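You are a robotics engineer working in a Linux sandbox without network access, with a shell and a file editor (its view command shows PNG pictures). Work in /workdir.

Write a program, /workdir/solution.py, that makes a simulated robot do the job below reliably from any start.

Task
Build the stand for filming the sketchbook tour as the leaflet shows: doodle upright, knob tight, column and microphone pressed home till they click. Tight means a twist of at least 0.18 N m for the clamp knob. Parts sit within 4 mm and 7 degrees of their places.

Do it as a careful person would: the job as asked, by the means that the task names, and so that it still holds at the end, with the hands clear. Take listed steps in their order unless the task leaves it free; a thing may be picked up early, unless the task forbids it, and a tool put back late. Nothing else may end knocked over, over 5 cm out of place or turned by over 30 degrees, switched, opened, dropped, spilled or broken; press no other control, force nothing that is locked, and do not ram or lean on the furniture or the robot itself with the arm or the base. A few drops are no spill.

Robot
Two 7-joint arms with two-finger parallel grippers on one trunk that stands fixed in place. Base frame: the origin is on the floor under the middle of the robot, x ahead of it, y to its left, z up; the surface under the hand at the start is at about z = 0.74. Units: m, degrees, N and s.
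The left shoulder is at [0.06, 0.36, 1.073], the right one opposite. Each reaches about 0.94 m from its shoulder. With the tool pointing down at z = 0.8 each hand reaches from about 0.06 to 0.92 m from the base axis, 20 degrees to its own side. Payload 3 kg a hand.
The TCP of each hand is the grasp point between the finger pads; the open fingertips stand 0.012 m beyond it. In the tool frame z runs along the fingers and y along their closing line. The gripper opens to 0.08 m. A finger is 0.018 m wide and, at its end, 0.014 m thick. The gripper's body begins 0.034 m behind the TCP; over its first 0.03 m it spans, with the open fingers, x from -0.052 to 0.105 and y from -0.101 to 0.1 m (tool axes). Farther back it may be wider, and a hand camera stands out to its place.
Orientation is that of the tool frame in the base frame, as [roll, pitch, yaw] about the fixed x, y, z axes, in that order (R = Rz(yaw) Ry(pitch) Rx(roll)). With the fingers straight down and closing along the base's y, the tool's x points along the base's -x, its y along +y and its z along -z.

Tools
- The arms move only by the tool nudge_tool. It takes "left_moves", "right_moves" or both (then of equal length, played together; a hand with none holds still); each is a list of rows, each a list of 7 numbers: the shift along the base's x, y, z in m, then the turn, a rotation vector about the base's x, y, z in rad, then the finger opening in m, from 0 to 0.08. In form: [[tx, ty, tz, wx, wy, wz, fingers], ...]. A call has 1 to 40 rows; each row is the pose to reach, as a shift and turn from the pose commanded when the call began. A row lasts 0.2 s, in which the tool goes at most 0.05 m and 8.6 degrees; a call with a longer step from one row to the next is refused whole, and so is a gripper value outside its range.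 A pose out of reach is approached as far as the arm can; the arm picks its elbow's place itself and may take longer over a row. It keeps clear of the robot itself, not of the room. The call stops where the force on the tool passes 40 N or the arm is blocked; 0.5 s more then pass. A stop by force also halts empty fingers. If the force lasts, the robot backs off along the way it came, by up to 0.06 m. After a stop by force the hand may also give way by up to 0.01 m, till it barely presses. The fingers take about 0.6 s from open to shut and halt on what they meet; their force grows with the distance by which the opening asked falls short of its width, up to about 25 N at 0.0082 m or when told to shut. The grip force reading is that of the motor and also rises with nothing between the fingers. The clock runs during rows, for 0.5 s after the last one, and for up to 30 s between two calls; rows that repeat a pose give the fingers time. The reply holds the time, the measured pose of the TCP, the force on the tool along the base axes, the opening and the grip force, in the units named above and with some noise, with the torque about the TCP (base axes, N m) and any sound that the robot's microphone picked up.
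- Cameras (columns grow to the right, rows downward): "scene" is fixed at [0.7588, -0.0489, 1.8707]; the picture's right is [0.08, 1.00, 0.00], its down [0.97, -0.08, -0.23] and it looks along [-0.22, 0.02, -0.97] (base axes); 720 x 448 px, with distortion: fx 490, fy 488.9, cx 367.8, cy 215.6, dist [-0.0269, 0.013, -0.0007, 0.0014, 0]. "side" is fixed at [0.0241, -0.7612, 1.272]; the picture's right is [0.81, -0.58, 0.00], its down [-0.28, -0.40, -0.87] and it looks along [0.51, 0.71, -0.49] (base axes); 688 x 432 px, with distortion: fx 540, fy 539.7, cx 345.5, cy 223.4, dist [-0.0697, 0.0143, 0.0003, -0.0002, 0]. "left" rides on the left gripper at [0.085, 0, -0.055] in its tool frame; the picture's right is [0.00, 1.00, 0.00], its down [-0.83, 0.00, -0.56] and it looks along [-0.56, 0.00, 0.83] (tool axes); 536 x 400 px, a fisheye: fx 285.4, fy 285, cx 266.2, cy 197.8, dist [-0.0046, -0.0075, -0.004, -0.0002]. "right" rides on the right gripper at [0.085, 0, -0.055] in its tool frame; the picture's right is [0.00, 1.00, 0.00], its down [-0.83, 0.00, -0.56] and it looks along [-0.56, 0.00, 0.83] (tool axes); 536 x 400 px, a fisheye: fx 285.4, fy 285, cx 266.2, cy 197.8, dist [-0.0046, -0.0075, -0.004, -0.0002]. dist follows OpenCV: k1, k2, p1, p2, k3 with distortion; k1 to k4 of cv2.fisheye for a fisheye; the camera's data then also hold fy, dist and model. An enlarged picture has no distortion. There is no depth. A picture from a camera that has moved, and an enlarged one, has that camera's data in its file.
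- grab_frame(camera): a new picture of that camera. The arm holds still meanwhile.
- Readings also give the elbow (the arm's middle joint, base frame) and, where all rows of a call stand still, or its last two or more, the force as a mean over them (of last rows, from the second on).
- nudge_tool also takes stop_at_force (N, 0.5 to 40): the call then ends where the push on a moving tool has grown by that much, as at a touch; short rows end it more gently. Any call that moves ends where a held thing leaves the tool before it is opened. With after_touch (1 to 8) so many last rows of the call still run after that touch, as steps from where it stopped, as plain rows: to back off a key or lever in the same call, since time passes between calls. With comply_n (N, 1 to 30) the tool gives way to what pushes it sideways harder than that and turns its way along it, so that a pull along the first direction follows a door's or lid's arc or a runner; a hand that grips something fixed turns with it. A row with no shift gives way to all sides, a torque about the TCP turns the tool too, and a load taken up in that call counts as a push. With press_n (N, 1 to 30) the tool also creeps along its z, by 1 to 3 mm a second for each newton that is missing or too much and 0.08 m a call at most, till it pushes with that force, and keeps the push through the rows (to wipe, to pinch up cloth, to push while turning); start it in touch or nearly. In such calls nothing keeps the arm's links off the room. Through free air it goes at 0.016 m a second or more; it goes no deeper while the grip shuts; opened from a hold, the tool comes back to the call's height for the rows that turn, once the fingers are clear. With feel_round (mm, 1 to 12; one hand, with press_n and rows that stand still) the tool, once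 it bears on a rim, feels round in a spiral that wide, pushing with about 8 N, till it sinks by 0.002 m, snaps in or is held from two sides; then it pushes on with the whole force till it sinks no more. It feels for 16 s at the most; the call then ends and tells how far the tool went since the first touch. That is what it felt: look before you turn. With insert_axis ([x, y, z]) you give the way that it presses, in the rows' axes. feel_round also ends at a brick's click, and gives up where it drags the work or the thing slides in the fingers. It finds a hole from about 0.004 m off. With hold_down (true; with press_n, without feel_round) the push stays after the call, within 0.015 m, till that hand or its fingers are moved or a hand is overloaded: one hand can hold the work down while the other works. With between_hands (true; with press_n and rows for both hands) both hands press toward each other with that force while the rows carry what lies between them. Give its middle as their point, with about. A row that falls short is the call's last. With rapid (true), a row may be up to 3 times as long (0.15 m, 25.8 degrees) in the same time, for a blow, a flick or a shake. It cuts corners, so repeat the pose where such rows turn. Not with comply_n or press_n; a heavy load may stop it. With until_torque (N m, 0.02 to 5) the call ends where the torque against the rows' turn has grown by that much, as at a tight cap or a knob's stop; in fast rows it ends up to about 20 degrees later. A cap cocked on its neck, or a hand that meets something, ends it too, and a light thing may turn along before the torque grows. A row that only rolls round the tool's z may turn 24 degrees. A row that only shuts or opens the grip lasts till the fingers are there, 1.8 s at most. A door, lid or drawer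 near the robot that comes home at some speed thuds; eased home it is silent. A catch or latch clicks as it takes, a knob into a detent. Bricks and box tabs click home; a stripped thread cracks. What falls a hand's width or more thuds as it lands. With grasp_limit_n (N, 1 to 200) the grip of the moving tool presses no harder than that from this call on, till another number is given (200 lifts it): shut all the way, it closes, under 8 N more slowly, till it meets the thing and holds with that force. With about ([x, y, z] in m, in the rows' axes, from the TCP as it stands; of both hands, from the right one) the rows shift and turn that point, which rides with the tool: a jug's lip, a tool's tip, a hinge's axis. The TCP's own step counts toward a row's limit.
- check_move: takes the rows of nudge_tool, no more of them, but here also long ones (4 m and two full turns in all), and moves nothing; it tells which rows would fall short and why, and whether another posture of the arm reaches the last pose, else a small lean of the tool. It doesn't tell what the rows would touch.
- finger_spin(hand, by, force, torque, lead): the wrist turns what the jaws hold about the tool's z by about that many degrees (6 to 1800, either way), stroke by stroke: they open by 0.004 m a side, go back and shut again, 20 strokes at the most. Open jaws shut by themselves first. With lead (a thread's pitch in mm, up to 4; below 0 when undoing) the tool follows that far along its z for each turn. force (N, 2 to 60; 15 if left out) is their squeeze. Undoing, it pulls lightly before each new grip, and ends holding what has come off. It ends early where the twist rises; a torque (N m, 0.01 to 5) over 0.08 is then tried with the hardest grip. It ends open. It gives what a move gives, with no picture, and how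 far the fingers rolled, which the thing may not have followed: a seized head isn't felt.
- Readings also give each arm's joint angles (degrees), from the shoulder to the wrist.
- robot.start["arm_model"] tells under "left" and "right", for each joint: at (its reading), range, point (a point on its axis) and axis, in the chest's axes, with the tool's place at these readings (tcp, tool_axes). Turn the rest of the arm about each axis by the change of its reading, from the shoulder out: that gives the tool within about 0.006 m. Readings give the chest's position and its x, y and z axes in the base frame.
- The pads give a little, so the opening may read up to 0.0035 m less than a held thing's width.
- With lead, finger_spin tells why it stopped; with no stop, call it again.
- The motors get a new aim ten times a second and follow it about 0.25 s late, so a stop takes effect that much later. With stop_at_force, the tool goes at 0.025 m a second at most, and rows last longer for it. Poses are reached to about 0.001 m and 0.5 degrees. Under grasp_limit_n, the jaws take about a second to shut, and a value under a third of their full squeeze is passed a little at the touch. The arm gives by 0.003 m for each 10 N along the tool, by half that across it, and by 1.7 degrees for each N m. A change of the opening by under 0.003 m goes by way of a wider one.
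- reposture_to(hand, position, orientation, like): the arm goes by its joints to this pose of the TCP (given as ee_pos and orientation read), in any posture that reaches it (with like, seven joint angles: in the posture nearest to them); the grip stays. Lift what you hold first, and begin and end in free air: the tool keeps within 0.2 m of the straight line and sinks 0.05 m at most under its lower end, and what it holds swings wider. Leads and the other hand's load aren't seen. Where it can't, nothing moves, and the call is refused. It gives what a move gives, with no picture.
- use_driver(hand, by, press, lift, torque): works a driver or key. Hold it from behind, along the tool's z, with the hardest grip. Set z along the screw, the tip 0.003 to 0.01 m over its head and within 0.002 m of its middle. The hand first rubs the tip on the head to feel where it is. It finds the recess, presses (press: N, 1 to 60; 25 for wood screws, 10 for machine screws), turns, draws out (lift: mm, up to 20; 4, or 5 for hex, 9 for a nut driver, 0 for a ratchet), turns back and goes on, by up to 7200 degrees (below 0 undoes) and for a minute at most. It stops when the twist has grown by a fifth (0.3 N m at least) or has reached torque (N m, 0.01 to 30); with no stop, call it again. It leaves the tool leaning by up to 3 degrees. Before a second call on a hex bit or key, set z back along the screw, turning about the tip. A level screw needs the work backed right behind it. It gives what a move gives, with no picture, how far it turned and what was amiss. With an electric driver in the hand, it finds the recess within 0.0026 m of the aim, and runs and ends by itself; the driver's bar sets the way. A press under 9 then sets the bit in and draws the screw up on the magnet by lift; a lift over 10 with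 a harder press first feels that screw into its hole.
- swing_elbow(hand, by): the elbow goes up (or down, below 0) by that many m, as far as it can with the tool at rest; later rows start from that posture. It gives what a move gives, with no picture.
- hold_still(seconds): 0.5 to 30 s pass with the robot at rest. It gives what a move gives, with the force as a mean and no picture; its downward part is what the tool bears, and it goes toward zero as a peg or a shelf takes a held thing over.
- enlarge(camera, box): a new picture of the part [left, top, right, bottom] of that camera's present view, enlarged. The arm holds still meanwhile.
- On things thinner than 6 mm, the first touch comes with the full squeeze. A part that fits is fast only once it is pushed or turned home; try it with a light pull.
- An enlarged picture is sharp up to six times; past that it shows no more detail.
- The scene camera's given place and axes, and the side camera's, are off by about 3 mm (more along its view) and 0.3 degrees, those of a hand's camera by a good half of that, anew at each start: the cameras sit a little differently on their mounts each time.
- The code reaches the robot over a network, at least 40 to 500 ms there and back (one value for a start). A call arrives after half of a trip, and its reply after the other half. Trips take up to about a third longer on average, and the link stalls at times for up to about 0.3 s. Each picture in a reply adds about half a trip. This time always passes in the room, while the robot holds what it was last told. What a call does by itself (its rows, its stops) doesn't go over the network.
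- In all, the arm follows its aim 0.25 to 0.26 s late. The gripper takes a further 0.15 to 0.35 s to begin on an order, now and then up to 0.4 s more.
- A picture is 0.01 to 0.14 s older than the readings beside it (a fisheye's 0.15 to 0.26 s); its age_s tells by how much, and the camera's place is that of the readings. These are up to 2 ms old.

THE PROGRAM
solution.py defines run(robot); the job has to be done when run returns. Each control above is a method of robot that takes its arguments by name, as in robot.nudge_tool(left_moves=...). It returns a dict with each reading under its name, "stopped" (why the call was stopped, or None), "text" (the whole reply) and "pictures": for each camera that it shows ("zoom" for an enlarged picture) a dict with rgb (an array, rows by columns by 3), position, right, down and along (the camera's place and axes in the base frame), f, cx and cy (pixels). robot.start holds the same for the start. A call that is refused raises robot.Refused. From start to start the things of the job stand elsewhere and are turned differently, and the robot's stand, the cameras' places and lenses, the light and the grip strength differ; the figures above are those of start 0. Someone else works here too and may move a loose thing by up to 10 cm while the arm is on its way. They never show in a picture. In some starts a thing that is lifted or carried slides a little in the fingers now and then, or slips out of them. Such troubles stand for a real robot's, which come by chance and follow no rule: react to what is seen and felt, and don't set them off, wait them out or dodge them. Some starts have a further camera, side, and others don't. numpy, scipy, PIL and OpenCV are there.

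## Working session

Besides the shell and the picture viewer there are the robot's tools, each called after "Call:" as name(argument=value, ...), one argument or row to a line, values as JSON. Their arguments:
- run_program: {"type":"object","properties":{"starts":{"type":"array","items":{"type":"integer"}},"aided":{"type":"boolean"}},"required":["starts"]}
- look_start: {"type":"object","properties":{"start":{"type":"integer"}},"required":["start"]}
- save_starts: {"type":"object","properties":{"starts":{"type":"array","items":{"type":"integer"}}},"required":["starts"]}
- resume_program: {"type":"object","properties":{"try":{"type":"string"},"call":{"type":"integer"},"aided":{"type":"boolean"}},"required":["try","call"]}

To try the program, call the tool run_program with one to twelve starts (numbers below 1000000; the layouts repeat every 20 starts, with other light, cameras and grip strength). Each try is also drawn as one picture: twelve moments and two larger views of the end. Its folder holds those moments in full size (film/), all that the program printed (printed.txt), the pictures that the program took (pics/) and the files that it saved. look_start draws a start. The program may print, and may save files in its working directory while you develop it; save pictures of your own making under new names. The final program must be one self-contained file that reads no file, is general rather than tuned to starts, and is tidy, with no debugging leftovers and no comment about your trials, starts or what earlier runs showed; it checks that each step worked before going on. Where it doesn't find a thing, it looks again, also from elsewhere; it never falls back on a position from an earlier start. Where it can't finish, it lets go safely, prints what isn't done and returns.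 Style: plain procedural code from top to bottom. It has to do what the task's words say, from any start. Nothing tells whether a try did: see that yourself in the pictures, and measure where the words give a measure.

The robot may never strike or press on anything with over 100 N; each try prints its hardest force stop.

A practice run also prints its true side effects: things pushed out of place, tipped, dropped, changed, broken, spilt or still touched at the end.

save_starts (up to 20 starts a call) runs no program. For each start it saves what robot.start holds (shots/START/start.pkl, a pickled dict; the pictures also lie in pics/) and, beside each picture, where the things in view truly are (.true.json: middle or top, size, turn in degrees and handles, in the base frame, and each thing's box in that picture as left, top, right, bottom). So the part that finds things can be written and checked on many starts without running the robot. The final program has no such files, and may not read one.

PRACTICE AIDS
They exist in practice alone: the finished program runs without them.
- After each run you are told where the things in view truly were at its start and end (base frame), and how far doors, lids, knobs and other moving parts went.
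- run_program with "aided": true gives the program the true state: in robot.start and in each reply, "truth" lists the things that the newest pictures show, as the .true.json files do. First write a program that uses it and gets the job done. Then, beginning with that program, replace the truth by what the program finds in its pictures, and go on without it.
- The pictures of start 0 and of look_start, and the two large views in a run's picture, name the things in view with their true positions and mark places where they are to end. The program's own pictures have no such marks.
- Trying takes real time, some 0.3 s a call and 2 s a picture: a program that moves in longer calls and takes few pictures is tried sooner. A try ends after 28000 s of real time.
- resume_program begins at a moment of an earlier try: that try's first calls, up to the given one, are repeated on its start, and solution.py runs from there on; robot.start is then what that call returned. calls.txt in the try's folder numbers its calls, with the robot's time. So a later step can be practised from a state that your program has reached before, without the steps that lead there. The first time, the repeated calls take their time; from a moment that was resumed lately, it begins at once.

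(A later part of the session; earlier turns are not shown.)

```bash
cd /workdir && cat dev/p3_robot.py
```

```text
# ---------------------------------------------------------------- the arms

HANDS = {'left': 1, 'right': -1}
DOWN = np.diag([-1.0, 1.0, -1.0, 1.0])
WIDE = 0.08
HOVER = 0.075


class Setback(Exception):
    """A step did not work out and has to be taken up again."""


def call(job, control, **arguments):
    reply = getattr(job.robot, control)(**arguments)
    job.readings.update(reply)
    return reply


def tool(job, hand):
    T = np.eye(4)
    T[:3, :3] = Rotation.from_euler('xyz', job.readings[hand + '_orientation'], degrees=True).as_matrix()
    T[:3, 3] = job.readings[hand + '_ee_pos']
    return T


def tool_pose(place, yaw, lean=(0, 0)):
    """The tool pointing down, turned by a yaw and then leant by a level rotation vector (degrees)."""
    return pose(place, (lean[0], lean[1], 0)) @ pose(turn=(0, 0, yaw)) @ DOWN


def lean_of(T):
    return np.degrees(np.arccos(np.clip(-T[2, 2], -1, 1)))


def heading(hand, T):
    return np.degrees(np.arctan2(T[1, 3] - 0.36 * HANDS[hand], T[0, 3] - 0.06))


def unfold(hand, T):
    """Place, yaw and lean of a tool pose as six numbers, the yaw counted within the wrist's range."""
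    lean = unit(np.cross(T[:3, 2], UP)) * lean_of(T)
    upright = pose(turn=-lean) @ T @ DOWN
    middle = heading(hand, T) - 45 * HANDS[hand]
    yaw = middle + (np.degrees(np.arctan2(upright[1, 0], upright[0, 0])) - middle + 180) % 360 - 180
    return np.array([*T[:3, 3], yaw, *lean[:2]])


def backed(T, by):
    return shifted(T, -by * T[:3, 2])


def joint_frames(arm, angles):
    """Points and axes of the joints and the pose of the tool at these joint angles (rad), in the base frame."""
    T, points, axes = arm['chest'], [], []
    for point, axis, turn in zip(arm['point'], arm['axis'], angles - arm['at']):
        points.append(T[:3, :3] @ point + T[:3, 3])
        axes.append(T[:3, :3] @ axis)
        hinge = np.eye(4)
        hinge[:3, :3] = cv2.Rodrigues(axis * turn)[0]
        hinge[:3, 3] = point - hinge[:3, :3] @ point
        T = T @ hinge
    return np.array(points), np.array(axes), T @ arm['tool']


def posture(job, hand, T):
    """Joint angles (rad) with the elbow up that reach a tool pose, or None."""
    arm = job.arms[hand]
    easy = np.radians([-HANDS[hand] * heading(hand, T), 20, 0, 100, 0, 60,
                       HANDS[hand] * (unfold(hand, T)[3] - heading(hand, T))])
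    angles = easy
    for count in range(45):
        points, axes, now = joint_frames(arm, angles)
        error = np.concatenate([T[:3, 3] - now[:3, 3], 0.3 * turn_between(now, T)])
        if count > 6 and np.linalg.norm(error) < 0.5 * MM:
            return angles
        slope = np.vstack([np.cross(axes, now[:3, 3] - points).T, 0.3 * axes.T])
        pull = (easy - angles) * [0.1, 0, 0.2, 0, 0.1, 0, 0] * (count < 6)
        step = pull + slope.T @ np.linalg.solve(slope @ slope.T + 1e-4 * np.eye(6), error - slope @ pull)
        angles = np.clip(angles + step / max(1, abs(step).max() / 0.5), *arm['limits'])
    return None


def read_arm(start, hand):
    model = start['arm_model'][hand]
    chest, end = pose(start['chest position']), pose(model['tcp'])
    chest[:3, :3], end[:3, :3] = np.transpose(start['chest axes']), np.transpose(model['tool_axes'])
    limits = np.array(model['range']).T + [[8], [-8]]
    limits[0, 3] = 34
    return dict(chest=chest, tool=end, point=np.array(model['point']), axis=unit(np.array(model['axis'])),
                at=np.radians(model['at']), limits=np.radians(limits))


def between(hand, start, end, step, turn):
    """Tool poses from start to end, at most a step (m) and a turn (degrees) apart."""
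    a, b = unfold(hand, start), unfold(hand, end)
    count = max(distance(start, end) / step, (abs(b[3] - a[3]) + 0.7 * np.linalg.norm(b[4:] - a[4:])) / turn,
                np.linalg.norm(b[4:] - a[4:]) / turn)
    return [tool_pose(c[:3], c[3], c[4:]) for c in np.linspace(a, b, int(count) + 2)[1:]]


def rows_through(job, hand, poses, openings=None):
    now = tool(job, hand)
    openings = np.broadcast_to(job.opening[hand] if openings is None else openings, len(poses))
    return [[*map(float, T[:3, 3] - now[:3, 3]), *map(float, turn_between(now, T)), float(opening)]
            for T, opening in zip(poses, openings)]


def still_held(job, hand):
    return job.readings[hand + '_opening'] > job.held.width - 7 * MM


def play(job, hand, poses, **options):
    """Takes the tool through poses, one for each row. Tells why it was stopped, if it was."""
    while poses:
        now = tool(job, hand)
        count = next((k for k, T in enumerate(poses) if k == 40 or degrees_between(now, T) > 165), len(poses))
        reply = call(job, 'nudge_tool', **{hand + '_moves': rows_through(job, hand, poses[:count])}, **options)
        if job.held and job.held.hand == hand and not still_held(job, hand):
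            raise Setback('the %s slipped out of the fingers' % job.held.name)
        if reply['stopped']:
            return reply['stopped']
        poses = poses[count:]
    return None


def move(job, hand, *ends, within=2 * MM):
    """Moves through free air by way of some poses, and settles on the last."""
    for _ in range(4):
        poses = [tool(job, hand)]
        for end in ends:
            poses += between(hand, poses[-1], end, 0.03 if job.held else 0.04, 7)
        stopped = play(job, hand, poses[1:] + poses[-1:] * 2)
        if stopped:
            raise Setback('the %s arm was stopped: %s' % (hand, stopped))
        ends = ends[-1:]
        if distance(tool(job, hand), ends[0]) < within and degrees_between(tool(job, hand), ends[0]) < within / MM:
            return
    if distance(tool(job, hand), ends[0]) > 3 * MM or degrees_between(tool(job, hand), ends[0]) > 2:
        raise Setback('the %s arm fell short' % hand)


def feel(job, hand, end, force, step=4 * MM):
    """Moves until the tool is at a pose or touches something. Tells whether it touched."""
    return play(job, hand, between(hand, tool(job, hand), end, step, 2), stop_at_force=force) is not None


def set_fingers(job, hand, opening):
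    job.opening[hand] = opening
    call(job, 'nudge_tool', **{hand + '_moves': rows_through(job, hand, [tool(job, hand)] * 3)})


# ---------------------------------------------------------------- keeping clear

def gripper_boxes(opening):
    """Middles and half sizes of boxes round the gripper, in the tool frame; those behind the fingers with room to spare."""
    half = opening / MM / 2
    spans = [(-25, 25, -105, 105, -50, -31), (-33, 33, -105, 105, -112, -50), (-55, -25, -19, 19, -85, -39),
             (72, 113, -19, 19, -86, -44), (52, 75, -10, 10, -92, -62), (30, 52, -10, 10, -102, -72),
             (-48, 48, -48, 48, -175, -105), (-92, -45, -36, 36, -160, -108)]
    for x, inner, outer, low, high in [(8.8, 0, 14.5, -5, 12.3), (10, 4, 20, -14, -5), (10.5, 7, 26, -34, -14)]:
        spans += [(-x, x, half + inner, half + outer, low, high), (-x, x, -half - outer, -half - inner, low, high)]
    spans = np.array(spans).reshape(-1, 3, 2) * MM
    return spans.mean(2), (spans[..., 1] - spans[..., 0]) / 2


def box_gap(job, T, middles, halves, points, table=True, far=25 * MM):
    """The least gap between boxes that ride on a pose and the table or some points, up to a far one."""
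    centres, extents = carry(T, middles), halves @ abs(T[:3, :3]).T
    low, high = (centres - extents).min(0), (centres + extents).max(0)
    gap = min(far, low[2] - job.table) if table else far
    near = points[points[:, 2] > low[2] - far]
    near = carry(inverse(T), near[((near > low - far) & (near < high + far)).all(1)]).T
    if near.size:
        x, y, z = (abs(near[k] - middles[:, k, None]) - halves[:, k, None] for k in range(3))
        gap = min(gap, np.maximum(np.maximum(x, y), z).min())
    return gap


def hand_gap(job, T, opening, points):
    return box_gap(job, T, *gripper_boxes(opening), points)


def part_gap(job, name, T, points):
    return box_gap(job, T, MODELS[name]['middle'][None], MODELS[name]['half'][None], points)


def arm_fits(job, hand, T, points):
    """Whether the arm reaches a tool pose with its wrist and forearm clear."""
    angles = posture(job, hand, T)
    if angles is None:
        return False
    joints = joint_frames(job.arms[hand], angles)[0]
    spine = np.concatenate([np.linspace(joints[3], joints[5], 7), np.linspace(joints[5], backed(T, 0.207)[:3, 3], 3)])
    near = points[points[:, 2] > spine[:, 2].min() - 0.075]
    return spine[:, 2].min() > job.table + 0.08 and np.linalg.norm(near[:, None] - spine, axis=2).min(initial=1) > 0.075


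def obstacles(job, without=()):
    clouds = [carry(T, MODELS[name]['shell']) for name, T in job.where.items() if name not in without]
    return np.concatenate(clouds + [job.clutter])


def way_gap(job, T, opening, points):
    gap = hand_gap(job, T, opening, points)
    return min(gap, part_gap(job, job.held.name, T @ job.held.grip, points)) if job.held else gap


def routes(start, end):
    """Ways from one tool pose to another, from straight to high and drawn in."""
    yield [end]
    for pull in (0, 0.06, 0.14):
        for rise in (0, 0.04, 0.08, 0.13, 0.2):
            height = max(start[2, 3], end[2, 3]) + rise
            raised = [shifted(T, (-pull * (T[0, 3] > 0.45), 0, height - T[2, 3])) for T in (start, end)]
            yield raised + [end]


def travel(job, hand, end, within=2 * MM):
    """Takes the hand, with what it holds, to a pose by a way that is clear and in reach."""
    for other in HANDS:
        if other != hand and other not in job.parked:
            park(job, other)
    job.parked.discard(hand)
    go_round(job, hand, end, within)


def go_round(job, hand, end, within):
    start, points = tool(job, hand), obstacles(job)
    opening = max(job.opening[hand], job.readings[hand + '_opening'])
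    gaps = [way_gap(job, T, opening, points) - MM for T in (start, end)]
    clear = []
    for route in routes(start, end):
        poses = [T for a, b in zip([start] + route, route) for T in between(hand, a, b, 0.02, 10)]
        needs = [min(20 * MM, *(gap + 0.25 * distance(T, stop) for gap, stop in zip(gaps, (start, end))))
                 for T in poses]
        if all(way_gap(job, T, opening, points) >= need for T, need in zip(poses, needs)):
            if all(arm_fits(job, hand, T, points) for T in poses[2::4]):
                clear.append(route)
                if in_reach(job, hand, poses):
                    return move(job, hand, *route, within=within)
                if len(clear) == 3:
                    break
    if not clear:
        raise Setback('there is no clear way for the %s arm' % hand)
    reset_posture(job, hand, end)
    move(job, hand, end, within=within)


def in_reach(job, hand, poses):
    poses = poses[::-1 - len(poses) // 20][::-1]
    reply = call(job, 'check_move', **{hand + '_moves': rows_through(job, hand, poses)})
    return 'fall short' not in reply['text']


def reset_posture(job, hand, end):
    """Goes to a pose by the joints, with the elbow up."""
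    orientation = Rotation.from_matrix(end[:3, :3]).as_euler('xyz', degrees=True)
    call(job, 'reposture_to', hand=hand, position=end[:3, 3].tolist(), orientation=orientation.tolist(),
         like=np.degrees(posture(job, hand, end)).tolist())


def park(job, hand):
    side = HANDS[hand]
    go_round(job, hand, tool_pose((0.27, 0.62 * side, 1.1), 30 * side), 10 * MM)
    job.parked.add(hand)
```

```bash
cd /workdir && cat dev/p4_find.py dev/p5_plan.py
```

```text
# ---------------------------------------------------------------- finding things

CAMERA = pose((0.085, 0, -0.055)) @ pose(turn=(0, -34.16, 0)) @ pose(turn=(0, 0, 90))
BASE_BLUE = np.array([94.0, 125.0, 136.0])
TABLE_AREA = (0.24, -0.72), (0.98, 0.56)
PARTS = ['battery', 'rest', 'book', 'column', 'long spacer', 'ring light', 'short spacer', 'arm', 'knob',
         'microphone', 'camera']
SURE = 0.35
RAISED = {'book': 13 * MM, 'column': 13 * MM}


def blockers(job):
    found = [(MODELS[name], T) for name, T in job.where.items() if 'board' not in name]
    if job.held:
        found.append((MODELS[job.held.name], tool(job, job.held.hand) @ job.held.grip))
    return found


def hand_view(job, hand, points):
    """An enlarged picture of some points from a hand's camera."""
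    lens = job.robot.start['pictures'][hand]
    height, width = lens['rgb'].shape[:2]
    local = carry(inverse(tool(job, hand) @ CAMERA), points)
    angle = np.minimum(np.arctan2(np.linalg.norm(local[:, :2], axis=1), local[:, 2]), 0.8)
    pixels = [lens['cx'], lens['cy']] + lens['f'] * angle[:, None] * unit(local[:, :2])
    half = np.clip(np.ptp(pixels, axis=0).max() / 2 + 14, 50, 170)
    middle = np.clip((pixels.min(0) + pixels.max(0)) / 2, half, [width - 1 - half, height - 1 - half])
    picture = call(job, 'enlarge', camera=hand, box=[int(n) for n in (*(middle - half), *(middle + half))])
    view = make_view(picture['pictures']['zoom'], hand, job.gain[hand])
    view['T'] = view['T'] @ job.mount[hand]
    fingers = build_model([finger(side, job.readings[hand + '_opening']) for side in (1, -1)], 20)
    view['blockers'] = blockers(job) + [(fingers, tool(job, hand))]
    return view


def outline_points(name, T, margin=0.0):
    points = carry(T, MODELS[name]['shell'][::20])
    return points + margin * unit(points - points.mean(0))


def fixed_view(job, camera):
    """The whole picture of a fixed camera, put together from enlarged parts."""
    height, width = job.robot.start['pictures'][camera]['rgb'].shape[:2]
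    tiles = []
    for row in range(3):
        for column in range(3):
            left, top = column * (width - 12) // 3, row * (height - 8) // 3
            box = [left, top, left + (width - 12) // 3 + 12, top + (height - 8) // 3 + 8]
            tiles.append(call(job, 'enlarge', camera=camera, box=box)['pictures']['zoom'])
    picture = stitch(tiles)
    view = make_view(picture, camera, table_gain(make_view(picture, camera), job.table))
    view['T'] = view['T'] @ job.mount[camera]
    return view


def aim(point, reach, yaw, pitch):
    """The tool pose whose camera looks at a point from so far; at pitch -34 it looks straight down."""
    T = pose(turn=(0, 0, yaw)) @ pose(turn=(0, -pitch, 0)) @ DOWN
    return shifted(T, point - carry(T @ CAMERA, (0, 0, reach)))


def calibrate(job, hand):
    """Learns from views of the base how a hand's camera sits on its mount and how it tints."""
    model, side = MODELS['base'], HANDS[hand]
    views = []
    for yaw, pitch in [(30, -30), (-60, -10), (0, 5), (65, -12)]:
        points = obstacles(job)
        options = [aim(carry(job.where['base'], (0.01, 0, 0.015)), reach, side * yaw * share, pitch + more)
                   for more in (0, 10, 20) for share in (1, 0.6) for reach in (0.24, 0.28)]
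        for T in options:
            if hand_gap(job, T, WIDE, points) > 20 * MM and arm_fits(job, hand, T, points):
                travel(job, hand, T, 10 * MM)
                views.append(hand_view(job, hand, outline_points('base', job.where['base'])))
                break
    skin, colours, _ = visible_skin(views[0], model, job.where['base'])
    job.gain[hand] = BASE_BLUE / np.median(sample(views[0]['rgb'], project(views[0], skin[colours == 'blue'])), axis=0)
    views = [dict(view, rgb=view['rgb'] * np.float32(job.gain[hand]), slopes={}) for view in views]
    base = job.where['base']
    for start in (base, find_near(job, views[0], 'base', base, 0.12)):
        T, mount = fit_with_camera(views, model, start, (20, 20, 10, 0.1, 0.1, 5))
        if min(agreement([dict(view, T=view['T'] @ mount)], model, T) for view in views) > 0.55:
            job.where['base'], job.mount[hand], job.table = T, mount, T[2, 3]
            return
    raise Setback('the %s camera does not make out the base' % hand)


def find_near(job, view, name, T, reach):
    middle = carry(T, MODELS[name]['middle'])[:2]
    found = sightings(view, name, usual_lies(name), middle - reach, middle + reach, job.table + RAISED.get(name, 0))
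    return found[0][1] if found else T


def overlaps(job, name, T):
    """Whether a thing in this pose would be inside one that is already known."""
    mine = cKDTree(carry(T, MODELS[name]['shell'][::5])[:, :2])
    for other, place in job.where.items():
        if other not in (name, 'base', 'left board', 'right board', 'leaflet'):
            theirs = cKDTree(carry(place, MODELS[other]['shell'])[:, :2])
            if np.mean(theirs.query(mine.data, distance_upper_bound=3 * MM)[0] < 1) > 0.45:
                return True
    return False


def find_clutter(job, view):
    """Points round any large coloured heap, such as a cloth, that belongs to no known thing."""
    rgb, shown, grid = floor_plan(view, (0.2, -0.95), (1.1, 0.7), job.table + 0.03, 5 * MM)
    heap = np.uint8(shown & (likeness(tones(rgb) * [1, 1, 0] + [0, 0, 4.5], 'yellow') > 0.2))
    heap = cv2.morphologyEx(cv2.morphologyEx(heap, cv2.MORPH_CLOSE, np.ones((3, 3))), cv2.MORPH_OPEN, np.ones((9, 9)))
    depth = cv2.distanceTransform(heap, cv2.DIST_L2, 3) * 5 * MM
    job.clutter = grid[depth > 0] + np.minimum(2.5 * depth[depth > 0], 0.085)[:, None] * UP


def survey(job):
    """Finds the base, calibrates the cameras on it, and finds everything else in the scene camera's picture."""
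    for hand in HANDS:
        move(job, hand, shifted(tool(job, hand), (-0.05, 0, 1.1 - tool(job, hand)[2, 3])), within=10 * MM)
        park(job, hand)
    view = fixed_view(job, 'scene')
    seen = job.where['base'] = sightings(view, 'base', usual_lies('base'), *TABLE_AREA, job.table)[0][1]
    x, y = job.where['base'][:2, 3]
    find_clutter(job, view)
    areas = {'leaflet': ((x + 0.17, y - 0.3), (x + 0.45, y + 0.3)),
             'left board': ((x - 0.2, y + 0.2), (x + 0.2, y + 0.45)),
             'right board': ((x - 0.2, y - 0.45), (x + 0.2, y - 0.2))}
    job.where['leaflet'] = sightings(view, 'leaflet', usual_lies('leaflet'), *areas['leaflet'], job.table)[0][1]
    for hand in HANDS:
        calibrate(job, hand)
    seen = fit([view], MODELS['base'], seen, (20, 20, 1, 0.02, 0.02, 1), (3, 3, 2, 2, 1.5, 1.5))
    job.mount['scene'] = inverse(view['T']) @ job.where['base'] @ inverse(seen) @ view['T']
    view['T'] = view['T'] @ job.mount['scene']
    for name, area in areas.items():
        found = sightings(view, name, usual_lies(name), *area, job.table)
        if found:
            job.where[name] = found[0][1]
    for name in sorted(PARTS, key=lambda name: name == 'long spacer'):
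        spot(job, view, name, usual_lies(name), *TABLE_AREA)


def spot(job, view, name, lies, low, high):
    """Looks for a part in a wide view and notes where it seems to be. Tells whether it was seen."""
    found = sightings(view, name, lies, low, high, job.table + 2 * MM + RAISED.get(name, 0), 7)
    for score, T in found:
        if score > 0.2 and not overlaps(job, name, T):
            job.where[name] = T
            return True
    return False


def best_fit(views, name, starts, spread, reaches=(8, 6, 5, 4, 3, 2, 1.5, 1, 0.7, 0.5), axes=np.eye(3)):
    """Score and pose of the best fit from several starts."""
    fits = [fit(views, MODELS[name], start, spread, reaches, axes) for start in starts]
    return max(((agreement(views, MODELS[name], T), T) for T in fits), key=lambda entry: entry[0])


def jostled(name, T, steps, axes=np.eye(3)):
    """T after each of some shifts and turns (three mm, three degrees) along and about the axes."""
    about = carry(T, MODELS[name]['middle'])
    return [nudged(T, np.concatenate([axes @ step[:3] * MM, axes @ np.radians(step[3:])]), about) for step in steps]


def recognise(job, views, name):
    """Fits a part that lies about where it is thought to be. Tells whether every view bears that out."""
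    T = job.where[name]
    heights = [(0, 0, dz, 0, 0, 0) for dz in (0, -4, 5, 11)]
    tilts = [(0, 0, 6, a, b, 0) for a, b in [(14, 0), (-14, 0), (0, 14), (0, -14)]]
    score, T = best_fit(views, name, jostled(name, T, heights), (10, 10, 5, 8, 8, 20))
    if score < 0.7:
        starts = jostled(name, T, heights[:1] + tilts, T[:3, :3]) + jostled(name, job.where[name], tilts, T[:3, :3])
        score, T = best_fit(views, name, starts, (10, 10, 5, 8, 8, 20))
    if min(agreement([view], MODELS[name], T) for view in views) < SURE:
        return False
    job.where[name] = T
    return True


def refresh_neighbours(job, view, name):
    """Refits the things round a part, so that the fingers can be kept off them."""
    middle = carry(job.where[name], MODELS[name]['middle'])
    for other, T in job.where.items():
        model = MODELS[other]
        near = np.linalg.norm(carry(T, model['shell'][::10]) - middle, axis=1).min() < MODELS[name]['radius'] + 0.05
        if near and other != name and other not in job.fitted:
            spread = (4, 4, 0.1, 0.05, 0.05, 2) if other not in PARTS else (4, 4, 3, 2, 2, 8)
            score, found = best_fit([view], other, [T], spread)
            if score > SURE and alike(other, found, T, 20 * MM, 15):
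                job.where[other] = found


def check_grip(job):
    """Measures how the held part sits in the fingers, where it may have slid."""
    held = job.held
    now = tool(job, held.hand)
    T = now @ held.grip
    view = hand_view(job, held.hand, outline_points(held.name, T, 6 * MM))
    spread, axes = (3, 0.3, 3, 0.4, 5, 0.4), now[:3, :3]
    score, found = best_fit([view], held.name, [T], spread, (4, 3, 2, 1.5, 1, 0.7, 0.5, 0.5), axes)
    if score < 0.7:
        slides = [(x, 0, z, 0, turn, 0) for x, z in [(0, 0), (5, 0), (-5, 0), (0, 6)] for turn in (0, 12, -12)]
        starts = [now @ pose(np.array(step[:3]) * MM, step[3:]) @ held.grip for step in slides]
        score, found = best_fit([view], held.name, [found] + starts, spread, axes=axes)
    if score < SURE:
        raise Setback('the %s is not to be made out in the fingers' % held.name)
    held.grip = inverse(now) @ found


# ---------------------------------------------------------------- choosing how to hold a part

# What a part sits on, its place there (mm), and the height above its place at which it meets the stand (mm).
SEATS = {
    'battery': ('base', (55.2, -62, 14.3), 8),
    'rest': ('base', (-30, 0, 14.3), 8),
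    'book': ('rest', (0, 0, 13), 7),
    'column': ('base', (70.7, 0, 17.5), 26.2),
    'long spacer': ('column', (0, 0, 30.2), 149.1),
    'ring light': ('column', (0, 0, 90.2), 89.1),
    'short spacer': ('column', (0, 0, 112.2), 67.1),
    'arm': ('column', (0, 0, 147.2), 32.1),
    'knob': ('column', (0, 0, 169.2), 10.1),
    'microphone': ('arm', (-48, 0, 9.7), 6.6),
    'camera': ('arm', (-100, 0, -6), 16),
}
SLEEVES = ('long spacer', 'ring light', 'short spacer', 'arm')

# Middle of a hold (mm), direction in which the fingers close (degrees from x), width (mm),
# how far the TCP may stay short of the middle (mm, the first is best), and what speaks against the hold.
HOLDS = {
    'battery': [((x, 0, 10), 90, 30, (11.5, 14), abs(x) / 12) for x in (0, 12, 20)] + [((0, 0, 10), 0, 64, (11.5, 14), 2)],
    'rest': [((0, y, 4), 0, 58, (10, 12, 15), y / 10) for y in (0, 14)] + [((0, 35.7, 14), 0, 58.4, (4, 9), 2.5)],
    'book': [((0, y, 1), 0, 49, (8.8, 11), abs(y) / 10) for y in (0, 12, -12)],
    'column': [((0, 0, z), 90, 15.2, (3, 6, 8), abs(z - 90) / 25) for z in (90, 105, 75, 115, 60, 150, 156)],
    'long spacer': [((0, 0, z), 90, 26, (0, 4, 8), 0.3 * k) for k, z in enumerate((50, 55, 40, 30))],
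    'ring light': [((x, 0, 5.5), 90, 16, (8.5, 11), 0.3 * k) for k, x in enumerate((-38, -28))]
    + [((-100 + 42 * np.cos(a), 42 * np.sin(a), 7.4), np.degrees(a), 16, (6.5, 9), 2.5)
       for a in np.radians([45, -45, 90, -90])],
    'short spacer': [((0, 0, z), 90, 26, (0, 4, 8), 0.3 * k) for k, z in enumerate((30, 25, 17.5))],
    'arm': [((x, 0, 4.8), 90, 21.6, (9.2, 11.5), 0.5 * k) for k, x in enumerate((-50, -34, -62, -26))]
    + [((-100, 0, 2.5), 90, 65.6, (11.3,), 3)],
    'knob': [((0, 0, 11), 90, 31, (3.7, 6.5), 0)],
    'microphone': [((0, 0, 28.5), 90, 21.2, (3.7, 7), 0)],
    'camera': [((0, 0, 24), 90, 56, (6, 10), 0), ((0, 0, 24), 0, 40, (6, 10), 0.5)],
}


def seat(job, name):
    parent, place, _ = SEATS[name]
    return job.where[parent] @ pose(np.array(place) * MM)


def equals(name, T):
    """The poses that are as good as T; the book has a way up."""
    return [T] if name == 'book' else twins(name, T)


def grips(name):
    """All ways to hold a part: what speaks against each, the tool's pose in the part's frame, and the width."""
    found = []
    for middle, across, width, shorts, cost in HOLDS[name]:
        site = pose(np.array(middle) * MM, (0, 0, across - 90))
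        for pitch in [quarter + more for quarter in range(0, 360, 90) for more in (-30, -15, -7.5, 0, 7.5, 15, 30, 45)]:
            for flip in (0, 180):
                T = site @ pose(turn=(0, pitch, 0)) @ DOWN @ pose(turn=(0, 0, flip))
                found += [(cost + 0.8 * k + 0.6 * (pitch % 90 != 0), backed(T, short * MM), width * MM)
                          for k, short in enumerate(shorts)]
    return [np.array(column) for column in zip(*found)]


def strain(hand, poses, steepest):
    """How awkward each of many tool poses is for an arm."""
    lean = np.degrees(np.arccos(np.clip(-poses[..., 2, 2], -1, 1)))
    wrist = poses[..., :2, 3] - 0.207 * poses[..., :2, 2] - (0.06, 0.36 * HANDS[hand])
    yaw = np.arctan2(-poses[..., 1, 0] - poses[..., 0, 1], poses[..., 1, 1] - poses[..., 0, 0])
    twist = (np.degrees(yaw - np.arctan2(wrist[..., 1], wrist[..., 0])) + 40 * HANDS[hand] + 180) % 360 - 180
    reach = np.linalg.norm(wrist, axis=-1)
    cost = (lean / 32) ** 2 + (twist / 140) ** 4 + (twist / 200) ** 2 + (reach / 0.76) ** 6
    return np.where((lean < steepest) & (reach < 0.81), cost, np.inf)


def fall_for(name, hold):
    """How far over its place a sleeve has to be let go, for the hand to stay clear of the column."""
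    middles, halves = gripper_boxes(0.04)
    lines = [(0, 0, 179.3), (3, 0, 179.3), (-3, 0, 179.3), (8, 8, 168), (8, -8, 168), (-8, 8, 168), (-8, -8, 168)]
    depths = np.arange(0, 90, 1.5)
    points = (np.array(lines)[:, None] - depths[:, None] * UP - SEATS[name][1]) * MM
    inside = (abs(carry(inverse(hold), points)[:, :, None] - middles[:6]) < halves[:6] + 1.2 * MM).all(3).any((0, 2))
    return (depths[inside].max() + 1.5) * MM if inside.any() else 0.0


def crowding(job, poses, opening, exact, rough):
    """What speaks against some tool poses for their nearness to things; infinite if one would touch."""
    boxes, least = gripper_boxes(opening), 12 * MM
    for T in poses:
        least = min(least, box_gap(job, T, *boxes, rough, False, 12 * MM))
        if least < 2 * MM or box_gap(job, T, *boxes, exact, True, 2 * MM) < 0.9 * MM:
            return np.inf
    return (12 - least / MM) ** 2 / 25


def rate_pick(job, hand, T, width, exact, rough):
    """The cost of taking a part with this tool pose, and the opening for it."""
    for extra, room in [(0, 14 * MM), (1, 8 * MM)]:
        opening = min(WIDE, width + room)
        cost = crowding(job, [backed(T, by) for by in (0, 0.02, 0.045, HOVER)], opening, exact, rough)
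        if cost < np.inf and all(arm_fits(job, hand, backed(T, by), rough) for by in (0, HOVER)):
            return cost + extra + 3 * job.shunned.count(sign_of(hand, T)), opening
    return np.inf, None


def rate_place(job, hand, T, width, exact, rough, rise):
    """The cost of letting go of a part with this tool pose, coming from so far above."""
    stops = [T, shifted(T, rise * UP), backed(T, 0.02), backed(T, 0.04)]
    cost = crowding(job, stops, min(WIDE, width + 7 * MM), exact, rough)
    if cost < np.inf and all(arm_fits(job, hand, stop, rough) for stop in stops[:2]):
        return cost + 3 * job.shunned.count(sign_of(hand, T)), None
    return np.inf, None


def cheapest(costs, rate, bound):
    """Cost, number and detail of the best option under a bound, rating no more of them than needed."""
    best = np.inf, None, None
    for k in np.argsort(costs):
        if costs[k] >= min(bound, best[0]):
            break
        extra, detail = rate(k)
        if costs[k] + extra < min(bound, best[0]):
            best = costs[k] + extra, k, detail
    return best


def rolled(poses, degrees):
    """Tool poses tipped about the TCP, so that one finger stands higher than the other."""
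    out = poses.copy()
    axes = unit(np.cross(poses[..., :3, 1], UP)).reshape(-1, 3)
    turns = Rotation.from_rotvec(axes * np.radians(degrees)).as_matrix().reshape(poses.shape[:-2] + (3, 3))
    out[..., :3, :3] = turns @ poses[..., :3, :3]
    return out


def nearby(points, T, reach=0.33):
    return points[np.linalg.norm(points[:, :2] - T[:2, 3], axis=1) < reach]


def plan_move(job, name, goal, hands=HANDS, onto_stand=True, like=None):
    """The easiest hand and grip that take a part from where it lies to a pose, or None.

    With like, only grips that are turned about as that plan's are weighed."""
    start = job.where[name]
    known = [other for other in job.where if other in job.fitted or 'board' in other]
    rough = obstacles(job, known + [name])
    exact = np.concatenate([carry(job.where[other], MODELS[other]['shell']) for other in known])
    at_pick = nearby(np.concatenate([exact, carry(start, MODELS[name]['shell'])]), start), nearby(rough, start, 0.5)
    at_place = nearby(exact, goal), nearby(rough, goal, 0.5)
    costs, holds, widths = grips(name)
    goals = np.array(equals(name, goal))
    picks, places = np.array(equals(name, start)) @ holds[:, None], goals @ holds[:, None]
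    rolls = np.array([0, 8, -8, 15, -15] if name == 'column' else [0, 7, -7])
    roll_costs = np.repeat(abs(rolls) / 5, picks.shape[1])
    picks = np.concatenate([rolled(picks, roll) for roll in rolls], axis=1)
    if like:
        roll_costs = roll_costs + np.where(np.einsum('ijkl,kl->ij', picks[..., :3, :3], like.pick[:3, :3]) > 2.8, 0, np.inf)
    falls = np.zeros(places.shape[:2])
    if onto_stand and name in SLEEVES:
        for k, twin in np.argwhere((places[..., 2, 2] < 0.05) & np.isfinite(roll_costs + costs[:, None]).any(1)[:, None]):
            same = np.flatnonzero(goals[:twin, 2, 2] * goals[twin, 2, 2] > 0)
            falls[k, twin] = falls[k, same[0]] if len(same) else fall_for(name, inverse(goal) @ places[k, twin])
    places[..., 2, 3] += falls
    rise = (SEATS[name][2] + 15) * MM if onto_stand else 0.03
    choices = []
    for hand in hands:
        pick_costs = strain(hand, picks, 92) + roll_costs
        place_costs = strain(hand, places, 3 if onto_stand and name == 'knob' else 92) + falls / (7 * MM)
        least = costs + pick_costs.min(1) + place_costs.min(1)
        choices += [(least[k], k, hand, pick_costs[k], place_costs[k]) for k in np.flatnonzero(least < np.inf)]
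    best, bound = None, 22
    for least, k, hand, pick_costs, place_costs in sorted(choices, key=lambda choice: choice[0]):
        if least >= bound:
            break
        place_cost, j, _ = cheapest(
            place_costs, lambda j: rate_place(job, hand, places[k, j], widths[k], *at_place, rise - falls[k, j]),
            bound - costs[k] - pick_costs.min())
        pick_cost, i, opening = cheapest(
            pick_costs, lambda i: rate_pick(job, hand, picks[k, i], widths[k], *at_pick), bound - costs[k] - place_cost)
        if pick_cost < np.inf:
            bound = costs[k] + pick_cost + place_cost
            best = SimpleNamespace(name=name, hand=hand, grip=inverse(goals[j] @ holds[k]) @ goal, width=widths[k],
                                   pick=picks[k, i], opening=opening, place=places[k, j], fall=falls[k, j], cost=bound)
    return best


def sign_of(hand, T):
    """A coarse name for a tool pose, by which one that failed is known again."""
    return hand, *np.rint(T[:3, 3] / 0.02), *np.rint(2 * T[:3, 0])
```

```bash
cd /workdir && cat dev/p6_job.py dev/dbg.py dev/off.py truth.py dev/t_plan.py dev/fitbase.py; ls runs shots; ls runs/006_start1 runs/006_start1/v | head -120
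```

```text
# ---------------------------------------------------------------- picking up

def plan_fitting(job, name, like=None):
    goal = seat(job, name)
    plan = like and plan_move(job, name, goal, [like.hand], like=like)
    plan = plan or plan_move(job, name, goal, [like.hand] if like else HANDS)
    if plan is None:
        raise Setback('no grip takes the %s to its place' % name)
    return plan


def side_look(job, plan):
    """A view of a part from beside the way that the hand will take to it."""
    points = obstacles(job)
    start = tool(job, plan.hand)[:3, 3]
    beside = [plan.pick @ pose((x, y, -z)) for z in (0.11, 0.15) for x, y in [(0, 0.08), (0, -0.08), (0.06, 0), (-0.05, 0)]]
    beside[:2] = sorted(beside[:2], key=lambda T: np.linalg.norm(T[:3, 3] - start))
    for T in beside:
        if hand_gap(job, T, WIDE, points) > 20 * MM and arm_fits(job, plan.hand, T, points):
            job.opening[plan.hand] = WIDE
            travel(job, plan.hand, T, 10 * MM)
            return hand_view(job, plan.hand, outline_points(plan.name, job.where[plan.name], 45 * MM))
    raise Setback('there is no room to look at the %s' % plan.name)


def pick_up(job, name):
    """Measures a part from two sides, takes it and lifts it. Returns the plan for it."""
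    plan = plan_fitting(job, name)
    hand = plan.hand
    views = [side_look(job, plan)]
    if not recognise(job, views, name):
        raise Setback('the %s is not where it was' % name)
    refresh_neighbours(job, views[0], name)
    plan = plan_fitting(job, name, plan)
    travel(job, hand, backed(plan.pick, HOVER))
    views.append(hand_view(job, hand, outline_points(name, job.where[name], 10 * MM)))
    if not recognise(job, views, name):
        raise Setback('the %s is not where it was' % name)
    plan = plan_fitting(job, name, plan)
    job.opening[hand] = plan.opening
    travel(job, hand, backed(plan.pick, HOVER))
    move(job, hand, backed(plan.pick, 0.04), within=0.7 * MM)
    if feel(job, hand, plan.pick, 6):
        raise Setback('the fingers met something on their way to the %s' % name)
    if distance(tool(job, hand), plan.pick) > 0.6 * MM:
        move(job, hand, plan.pick, within=0.6 * MM)
    set_fingers(job, hand, 0)
    if abs(job.readings[hand + '_opening'] - plan.width + 1.5 * MM) > 4 * MM:
        raise Setback('the fingers did not close on the %s' % name)
    job.held = plan
    del job.where[name]
    move(job, hand, shifted(tool(job, hand), 0.04 * UP), within=10 * MM)
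    return plan


# ---------------------------------------------------------------- putting in place

def refit_parent(job, hand, name):
    """Measures what a part is to sit on, with the hand that brings it."""
    parent, _, entry = SEATS[name]
    goal = seat(job, name)
    reach = max(0.04, MODELS[name]['radius']) if parent != 'base' else 0.09
    mouth = goal @ pose((0, 0, entry * MM))
    view = hand_view(job, hand, carry(mouth, reach * np.vstack([np.eye(3), -np.eye(3)])))
    score, T = best_fit([view], parent, [job.where[parent]], (2, 2, 0.15, 0.1, 0.1, 1), (3, 2, 1.5, 1, 1, 0.7, 0.5))
    if score > SURE:
        job.where[parent] = T


def bring(job, goal, height):
    """The tool pose that holds the part so high over a pose."""
    return goal @ pose((0, 0, height)) @ inverse(job.held.grip)


def height_over(job, goal):
    return (inverse(goal) @ tool(job, job.held.hand) @ job.held.grip)[2, 3]


def let_go(job):
    plan, hand = job.held, job.held.hand
    job.where[plan.name] = tool(job, hand) @ plan.grip
    job.held = None
    set_fingers(job, hand, min(WIDE, plan.width + 7 * MM))
    move(job, hand, backed(tool(job, hand), 0.04), within=10 * MM)


def put_in_place(job, plan):
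    name, hand = plan.name, plan.hand
    entry = SEATS[name][2] * MM
    travel(job, hand, bring(job, seat(job, name), entry + 15 * MM))
    check_grip(job)
    refit_parent(job, hand, name)
    goal = seat(job, name)
    move(job, hand, bring(job, goal, entry + 3 * MM), within=0.4 * MM)
    touched = feel(job, hand, bring(job, goal, plan.fall or -2 * MM), 5, 2 * MM if entry < 0.03 else 4 * MM)
    print(name, 'touched', touched, 'height', round(height_over(job, goal) / MM, 1))
    if name in ('column', 'microphone'):
        play(job, hand, [tool(job, hand)] * 10, press_n=20, insert_axis=[0, 0, -1])
        print(name, 'pressed', round(height_over(job, goal) / MM, 1))
    if name == 'knob':
        job.held = None
        for _ in range(3):
            reply = call(job, 'finger_spin', hand=hand, by=1800, force=20, torque=0.3, lead=1.0)
            print(reply['text'][:300])
            break
        job.held = plan
    let_go(job)
    job.where[name] = seat(job, name)
    job.fitted.append(name)
    view = hand_view(job, hand, outline_points(name, job.where[name], 10 * MM))
    score, T = best_fit([view], name, [job.where[name]], (2, 2, 2, 2, 2, 5))
    print(name, 'seated', round(score, 2), np.round((inverse(seat(job, name)) @ T)[:3, 3] / MM, 1),
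          np.round(np.degrees(turn_between(seat(job, name), T)), 1))


def run(robot):
    job = SimpleNamespace(robot=robot, readings=dict(robot.start), table=0.74, where={}, fitted=['base'], held=None,
                          clutter=np.zeros((0, 3)), parked=set(), shunned=[],
                          arms={hand: read_arm(robot.start, hand) for hand in HANDS},
                          opening={hand: WIDE for hand in HANDS}, gain={hand: np.ones(3) for hand in HANDS},
                          mount={camera: np.eye(4) for camera in ('left', 'right', 'scene', 'side')})
    survey(job)
    for name in PARTS:
        put_in_place(job, pick_up(job, name))
    for hand in HANDS:
        park(job, hand)


# ---- development hooks (not part of the final program)
import pickle, time, traceback, os
np.set_printoptions(suppress=True, precision=2, linewidth=200)
cv2.setNumThreads(1)
_LOG = {}
def log(*a):
    if 'f' not in _LOG: _LOG['f'] = open('log.txt', 'a')
    print(*a, file=_LOG['f'], flush=True)
_call, _best_fit, _plan_move, _run, _hand_view = call, best_fit, plan_move, run, hand_view
_NAMES = {'base':'filming stand base','battery':'battery pack','rest':'book rest','book':'open doodle book','column':'square column','long spacer':'long spacer','ring light':'ring light','short spacer':'short spacer','arm':'camera arm','knob':'clamp knob','microphone':'microphone','camera':'small camera'}
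def call(job, control, **a):
    _LOG['job'] = job
    r = _call(job, control, **a)
    _LOG['n'] = _LOG.get('n', 0) + 1
    if 'truth' in r: _LOG.setdefault('truth', {}).update({t['name']: t for t in r['truth']})
    if control not in ('enlarge', 'check_move'):
        h = a.get('hand') or ('left' if 'left_moves' in a else 'right')
        extra = {k: v for k, v in a.items() if 'moves' not in k and k not in ('hand',)}
        odd = {k: v for k, v in r.items() if not k.startswith(('left_', 'right_', 'chest', 'left j', 'right j')) and k not in ('text', 'time', 'pictures', 'truth') and v}
        log('  #%d t%.1f' % (_LOG['n'], r.get('time', 0)), control[:5], h[0], len(a.get(h + '_moves', [])), extra or '', (unfold(h, tool(job, h)) * [1e3, 1e3, 1e3, 1, 1, 1]).round(1), 'F', r[h + '_wrist_force'], 'o', r[h + '_opening'], 'q', np.round(r[h + '_joint angles']).astype(int), odd or '')
    elif control == 'check_move' and 'fall short' in r['text']: log('  check:', r['text'][:200])
    return r
def _overlay(view, items, r=10):
    im = np.ascontiguousarray((255 * np.clip(view['rgb'] / 255, 0, 1) ** 0.8).astype(np.uint8))
    for model, T in items:
        idx, out = visible_edges(view, model, T)
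        for p, o in zip(project(view, carry(T, model['points'][idx])), out): cv2.circle(im, (int(p[0] * 16), int(p[1] * 16)), r, (255, 0, 255) if o else (0, 255, 255), -1, cv2.LINE_AA, 4)
    return im[..., ::-1]
def hand_view(job, hand, points):
    v = _hand_view(job, hand, points); v['n'] = _LOG['n']; v['tool'] = tool(job, hand); v['opening'] = job.readings[hand + '_opening']
    names = {id(m): k for k, m in MODELS.items()}
    os.makedirs('v', exist_ok=True)
    pickle.dump(dict(v, rgb=cv2.imencode('.jpg', np.clip(v['rgb'] / job.gain[hand], 0, 255).round().astype(np.uint8), [1, 97])[1], gain=job.gain[hand], slopes={}, blockers=[(names[id(m)], T) for m, T in v['blockers'] if id(m) in names]), open('v/%03d.pkl' % v['n'], 'wb'))
    return v
def best_fit(views, name, starts, spread, *a, **k):
    t = time.process_time(); score, T = _best_fit(views, name, starts, spread, *a, **k)
    who = traceback.extract_stack()[-2].name; m = MODELS[name]['middle']; tr = _LOG.get('truth', {}).get(_NAMES.get(name))
    ax = k.get('axes', a[1] if len(a) > 1 else np.eye(3))
    log('fit', who, name, 'v', [v.get('n') for v in views], 'x%d' % len(starts), 'score %.2f' % score, 'moved', ax.T @ (carry(T, m) - carry(starts[0], m)) / MM, ax.T @ np.degrees(turn_between(starts[0], T)), 'err', ((carry(T, m) - tr['centre']) / MM).round(1) if tr else '', '%.1fs' % (time.process_time() - t))
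    if who != 'refresh_neighbours' and 'n' in views[-1]:
        cv2.imwrite('v/%03d_%s_%s.jpg' % (views[-1]['n'], who, name.replace(' ', '')), _overlay(views[-1], [(MODELS[name], T)]))
        pickle.dump(dict(name=name, views=[v['n'] for v in views], starts=starts, T=T, score=score, who=who, spread=spread, axes=ax), open('v/%03d_%s_%s.fit' % (views[-1]['n'], who, name.replace(' ', '')), 'wb'))
    return score, T
def plan_move(job, name, *a, **k):
    t = time.process_time(); p = _plan_move(job, name, *a, **k)
    log('plan', name, p and (p.hand, 'cost %.1f' % p.cost, 'tcp', (inverse(p.grip)[:3, 3] / MM).round(1), 'pick', unfold(p.hand, p.pick)[3:].round(), 'place', unfold(p.hand, p.place)[3:].round(), 'fall', p.fall / MM), '%.1fs' % (time.process_time() - t))
    return p
_pick_up = pick_up
def pick_up(job, name, *a, **k):
    pickle.dump({k: v for k, v in vars(job).items() if k not in ('robot', 'readings')}, open('state_%03d_%s.pkl' % (_LOG['n'], name.replace(' ', '')), 'wb'))
    log('=====', name, 'at call', _LOG['n'])
    return _pick_up(job, name, *a, **k)
_survey = survey
RESUME = None
def survey(job):
    if RESUME:
        vars(job).update(pickle.load(open(RESUME, 'rb')))
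        job.robot.start['pictures'] = pickle.load(open('/workdir/shots/0/start.pkl', 'rb'))['pictures']
        PARTS[:] = [p for p in PARTS]
        return
    _survey(job)
    log('survey', {k: T[:3, 3].round(3).tolist() for k, T in job.where.items()}, {k: (T[:3, 3] / MM).round(1).tolist() for k, T in job.mount.items()}, job.gain, 'cpu %.0f' % time.process_time())
def run(robot):
    _LOG.clear()
    try: _run(robot)
    except Exception:
        log(traceback.format_exc()); print(traceback.format_exc()[-600:])
    log('cpu %.0f' % time.process_time())
import sys,pickle,glob,time;sys.path.insert(0,'/workdir')
from mont import mont
from truth import truth
for f in ('p1_geom','p1b_parts','p2_see'): exec(open(f'/workdir/dev/{f}.py').read())
NAMES={'base':'filming stand base','battery':'battery pack','rest':'book rest','book':'open doodle book','column':'square column','long spacer':'long spacer','ring light':'ring light','short spacer':'short spacer','arm':'camera arm','knob':'clamp knob','microphone':'microphone','camera':'small camera','left board':'stand parts board A','right board':'stand parts board B','leaflet':'filming stand leaflet'}
def true_pose(s,n,M):
    t=truth(s%20).get(NAMES[n])
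    if t is None: return None
    if n=='column': return pose(t['centre'],(0,0,truth(s%20)['stand parts board A']['yaw']+90))@pose(turn=(90,0,0))@pose(-M[n]['middle'])
    return pose(t['centre'],(0,0,t['yaw']+90))@pose(-M[n]['middle']*[1,1,0]-[0,0,t['size'][2]/2])
def overlay(view,items,gam=0.8,r=10):
    im=np.ascontiguousarray((255*np.clip(view['rgb']/255,0,1)**gam).astype(np.uint8))
    for model,T in items:
        idx,out=visible_edges(view,model,T)
        for p,o in zip(project(view,carry(T,model['points'][idx])),out): cv2.circle(im,(int(p[0]*16),int(p[1]*16)),r,(255,0,255) if o else (0,255,255),-1,cv2.LINE_AA,4)
    return im
import json,glob
def truth(s):
    d={}
    for c in ('scene','side','left','right'):
        try: t=json.load(open(f'/workdir/shots/{s}/pics/000_{c}.true.json'))
        except Exception as e: continue
        for x in t['things']:
            n=x['name']
            if n=='stand parts board': n+=' A' if x['size'][2]>0.0165 else ' B'
            d.setdefault(n,x)
    return d
if __name__=='__main__':
    T=[truth(s) for s in range(20)]
    names=sorted({n for t in T for n in t})
    for n in names:
        print(n)
        for s,t in enumerate(T):
            if n in t: x=t[n]; print('  ',s,x['centre'],x.get('size'),x.get('yaw'),x.get('tilt'),x.get('foot_top_z'))
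exec(open('/workdir/dev/off.py').read())
for f in ('p3_robot','p4_find','p5_plan'): exec(open(f'/workdir/dev/{f}.py').read())
np.set_printoptions(suppress=True,precision=1,linewidth=200)
for s in map(int,sys.argv[1:]):
    st=pickle.load(open(f'/workdir/shots/{s}/start.pkl','rb'))
    job=SimpleNamespace(arms={h:read_arm(st,h) for h in HANDS},readings=st,table=0.74,fitted=['base'],held=None,clutter=np.zeros((0,3)),shunned=[])
    job.where={n:true_pose(s,n,MODELS) for n in MODELS if true_pose(s,n,MODELS) is not None}
    if 'leaflet' in job.where: job.where['leaflet']=job.where['leaflet']@pose(MODELS['leaflet']['middle']*[1,1,0])
    else: job.where['leaflet']=job.where['base']@pose((0.27,0,0))
    o=[]
    for n in PARTS:
        t=time.time();p=plan_move(job,n,seat(job,n)) if n in job.where else None
        if not p or p.cost>2.5 or time.time()-t>3: o.append('%s:'%n[:5]+('%s %.1f z%.0f,x%.0f ln%.0f y%.0f>%.0f f%.0f'%(p.hand[0],p.cost,inverse(p.grip)[2,3]/MM,inverse(p.grip)[0,3]/MM,lean_of(p.pick),unfold(p.hand,p.pick)[3],unfold(p.hand,p.place)[3],p.fall/MM) if p else 'NONE')+' %.0fs'%(time.time()-t))
        job.where[n]=seat(job,n);job.fitted.append(n)
    print(s,' | '.join(o),flush=True)
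exec(open('/workdir/dev/off.py').read())
cv2.setNumThreads(1)
np.set_printoptions(suppress=True,precision=2,linewidth=200)
D=dict(o=100,top=13.9,bl=98,bt=14.3,sx=70.4,s=18.8,st=44,h=10.2,fx=55,fy=-62,fa=36.5,fb=19.5,ft=20,ia=32.8,ib=15.8,it=18,px=-30,py=51.5,ph=21)
def mk(d):
    globals().update({'_'+k:v for k,v in d.items()})
    return [block('black',_o,_o,0,_top,r=2),block('blue',_bl,_bl,13.9,_bt),square('black',[(_s,14.3),(_s,_st),(_h,_st),(_h,14.3)],_sx),
     solid('black',[(_fa,_fb,0,14.2),(_fa,_fb,0,_ft),(_ia+2,_ib+2,0,_ft),(_ia,_ib,0,_it),(_ia,_ib,0,14.2)],_fx,_fy),pin(14.3,_ph,_px,_py),pin(14.3,_ph,_px,-_py)]
def verts(d): return np.concatenate([r.reshape(-1,3) for c,r in mk(d)])
def jac(m):
    V0=verts(D);ends=[]
    for p,t in zip(m['points'],unit(m['tangents'])):
        q=V0-p;s=q@t;off=np.linalg.norm(q-s[:,None]*t,axis=1)
        a=np.argmin(np.where((off<1e-7)&(s<0),-s,9));b=np.argmin(np.where((off<1e-7)&(s>0),s,9));ends.append((a,b,-s[a]/(s[b]-s[a])))
    a,b,w=np.array(ends).T;a=a.astype(int);b=b.astype(int);J=[]
    for k in D:
        dv=(verts({**D,k:D[k]+1e-3})-V0)/1e-6;J.append(dv[a]*(1-w[:,None])+dv[b]*w[:,None])
    return np.array(J)
VS=[]
for s in (1,2,5,9,12,16):
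    V=pickle.load(open(f'/workdir/runs/005_start{s}/views.pkl','rb'));tb=true_pose(s,'base',MODELS)
    for h in ('left','right'):
        W=[make_view(x[3],h) for x in V if x[0]=='base' and x[1]==h]
        B,m=fit_with_camera(W,MODELS['base'],tb,(20,20,10,0.5,0.5,5),[6]*3+[4]*3+[2]*3)
        for w in W: w['T']=w['T']@m;VS.append([w,B.copy(),s,h,tb])
for reach in [2,2,1.5,1.5,1,1,1,.7,.7,.7]:
    m=build_model(mk(D));J=jac(m);n=len(D);H=np.eye(n)*1.;H[2,2]=H[3,3]=1e6;g=np.zeros(n);rs=[]
    for e in VS:
        w=e[0];e[1]=fit([w],m,e[1],(5,5,5,2,2,2),(reach,))
        A,r,wt,idx=edge_equations(w,m,e[1],reach*MM,e[1][:3,3]);wt=wt/(1+(r/(reach*MM*.4))**2);rs.append(np.sqrt((wt*r*r).sum()/wt.sum())/MM)
        F=np.einsum('pij,ij->ip',J[:,idx],A[:,:3]@e[1][:3,:3]);F=F-A@np.linalg.solve(A.T@(A*wt[:,None]),A.T@(F*wt[:,None]))
        H+=F.T@(F*wt[:,None]);g+=F.T@(wt*r)
    x=np.linalg.solve(H,g)
    for i,k in enumerate(D): D[k]+=x[i]/MM
print(np.mean(rs),{k:round(float(v),2) for k,v in D.items()})
for e in VS[:24]: print(e[2],e[3],(e[1][:3,3]-e[4][:3,3])/MM,np.degrees(turn_between(e[4],e[1])))
runs:
001_start0
003_start0
004_start0
004_start4
005_start1
005_start12
005_start16
005_start18
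005_start2
005_start5
005_start8
005_start9
006_start1
006_start4

shots:
0
1
10
11
12
13
14
15
16
17
18
19
2
3
4
5
6
7
8
9
runs/006_start1:
calls.txt
film
film.png
log.txt
pics
printed.txt
solution.py
state_041_battery.pkl
state_072_rest.pkl
state_104_book.pkl
state_142_column.pkl
state_173_longspacer.pkl
state_205_ringlight.pkl
v

runs/006_start1/v:
018.pkl
021.pkl
024.pkl
027.pkl
032.pkl
035.pkl
038.pkl
041.pkl
047.pkl
047_recognise_battery.fit
047_recognise_battery.jpg
050.pkl
050_recognise_battery.fit
050_recognise_battery.jpg
063.pkl
063_check_grip_battery.fit
063_check_grip_battery.jpg
064.pkl
064_refit_parent_base.fit
064_refit_parent_base.jpg
072.pkl
072_put_in_place_battery.fit
072_put_in_place_battery.jpg
075.pkl
075_recognise_rest.fit
075_recognise_rest.jpg
079.pkl
079_recognise_rest.fit
079_recognise_rest.jpg
095.pkl
095_check_grip_rest.fit
095_check_grip_rest.jpg
096.pkl
096_refit_parent_base.fit
096_refit_parent_base.jpg
104.pkl
104_put_in_place_rest.fit
104_put_in_place_rest.jpg
110.pkl
110_recognise_book.fit
110_recognise_book.jpg
114.pkl
114_recognise_book.fit
114_recognise_book.jpg
133.pkl
133_check_grip_book.fit
133_check_grip_book.jpg
134.pkl
134_refit_parent_rest.fit
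134_refit_parent_rest.jpg
142.pkl
142_put_in_place_book.fit
142_put_in_place_book.jpg
147.pkl
147_recognise_column.fit
147_recognise_column.jpg
150.pkl
150_recognise_column.fit
150_recognise_column.jpg
166.pkl
166_check_grip_column.fit
166_check_grip_column.jpg
167.pkl
167_refit_parent_base.fit
167_refit_parent_base.jpg
173.pkl
173_put_in_place_column.fit
173_put_in_place_column.jpg
178.pkl
178_recognise_longspacer.fit
178_recognise_longspacer.jpg
182.pkl
182_recognise_longspacer.fit
182_recognise_longspacer.jpg
196.pkl
196_check_grip_longspacer.fit
196_check_grip_longspacer.jpg
197.pkl
197_refit_parent_column.fit
197_refit_parent_column.jpg
205.pkl
205_put_in_place_longspacer.fit
205_put_in_place_longspacer.jpg
210.pkl
210_recognise_ringlight.fit
210_recognise_ringlight.jpg
214.pkl
214_recognise_ringlight.fit
214_recognise_ringlight.jpg
225.pkl
225_check_grip_ringlight.fit
225_check_grip_ringlight.jpg
```

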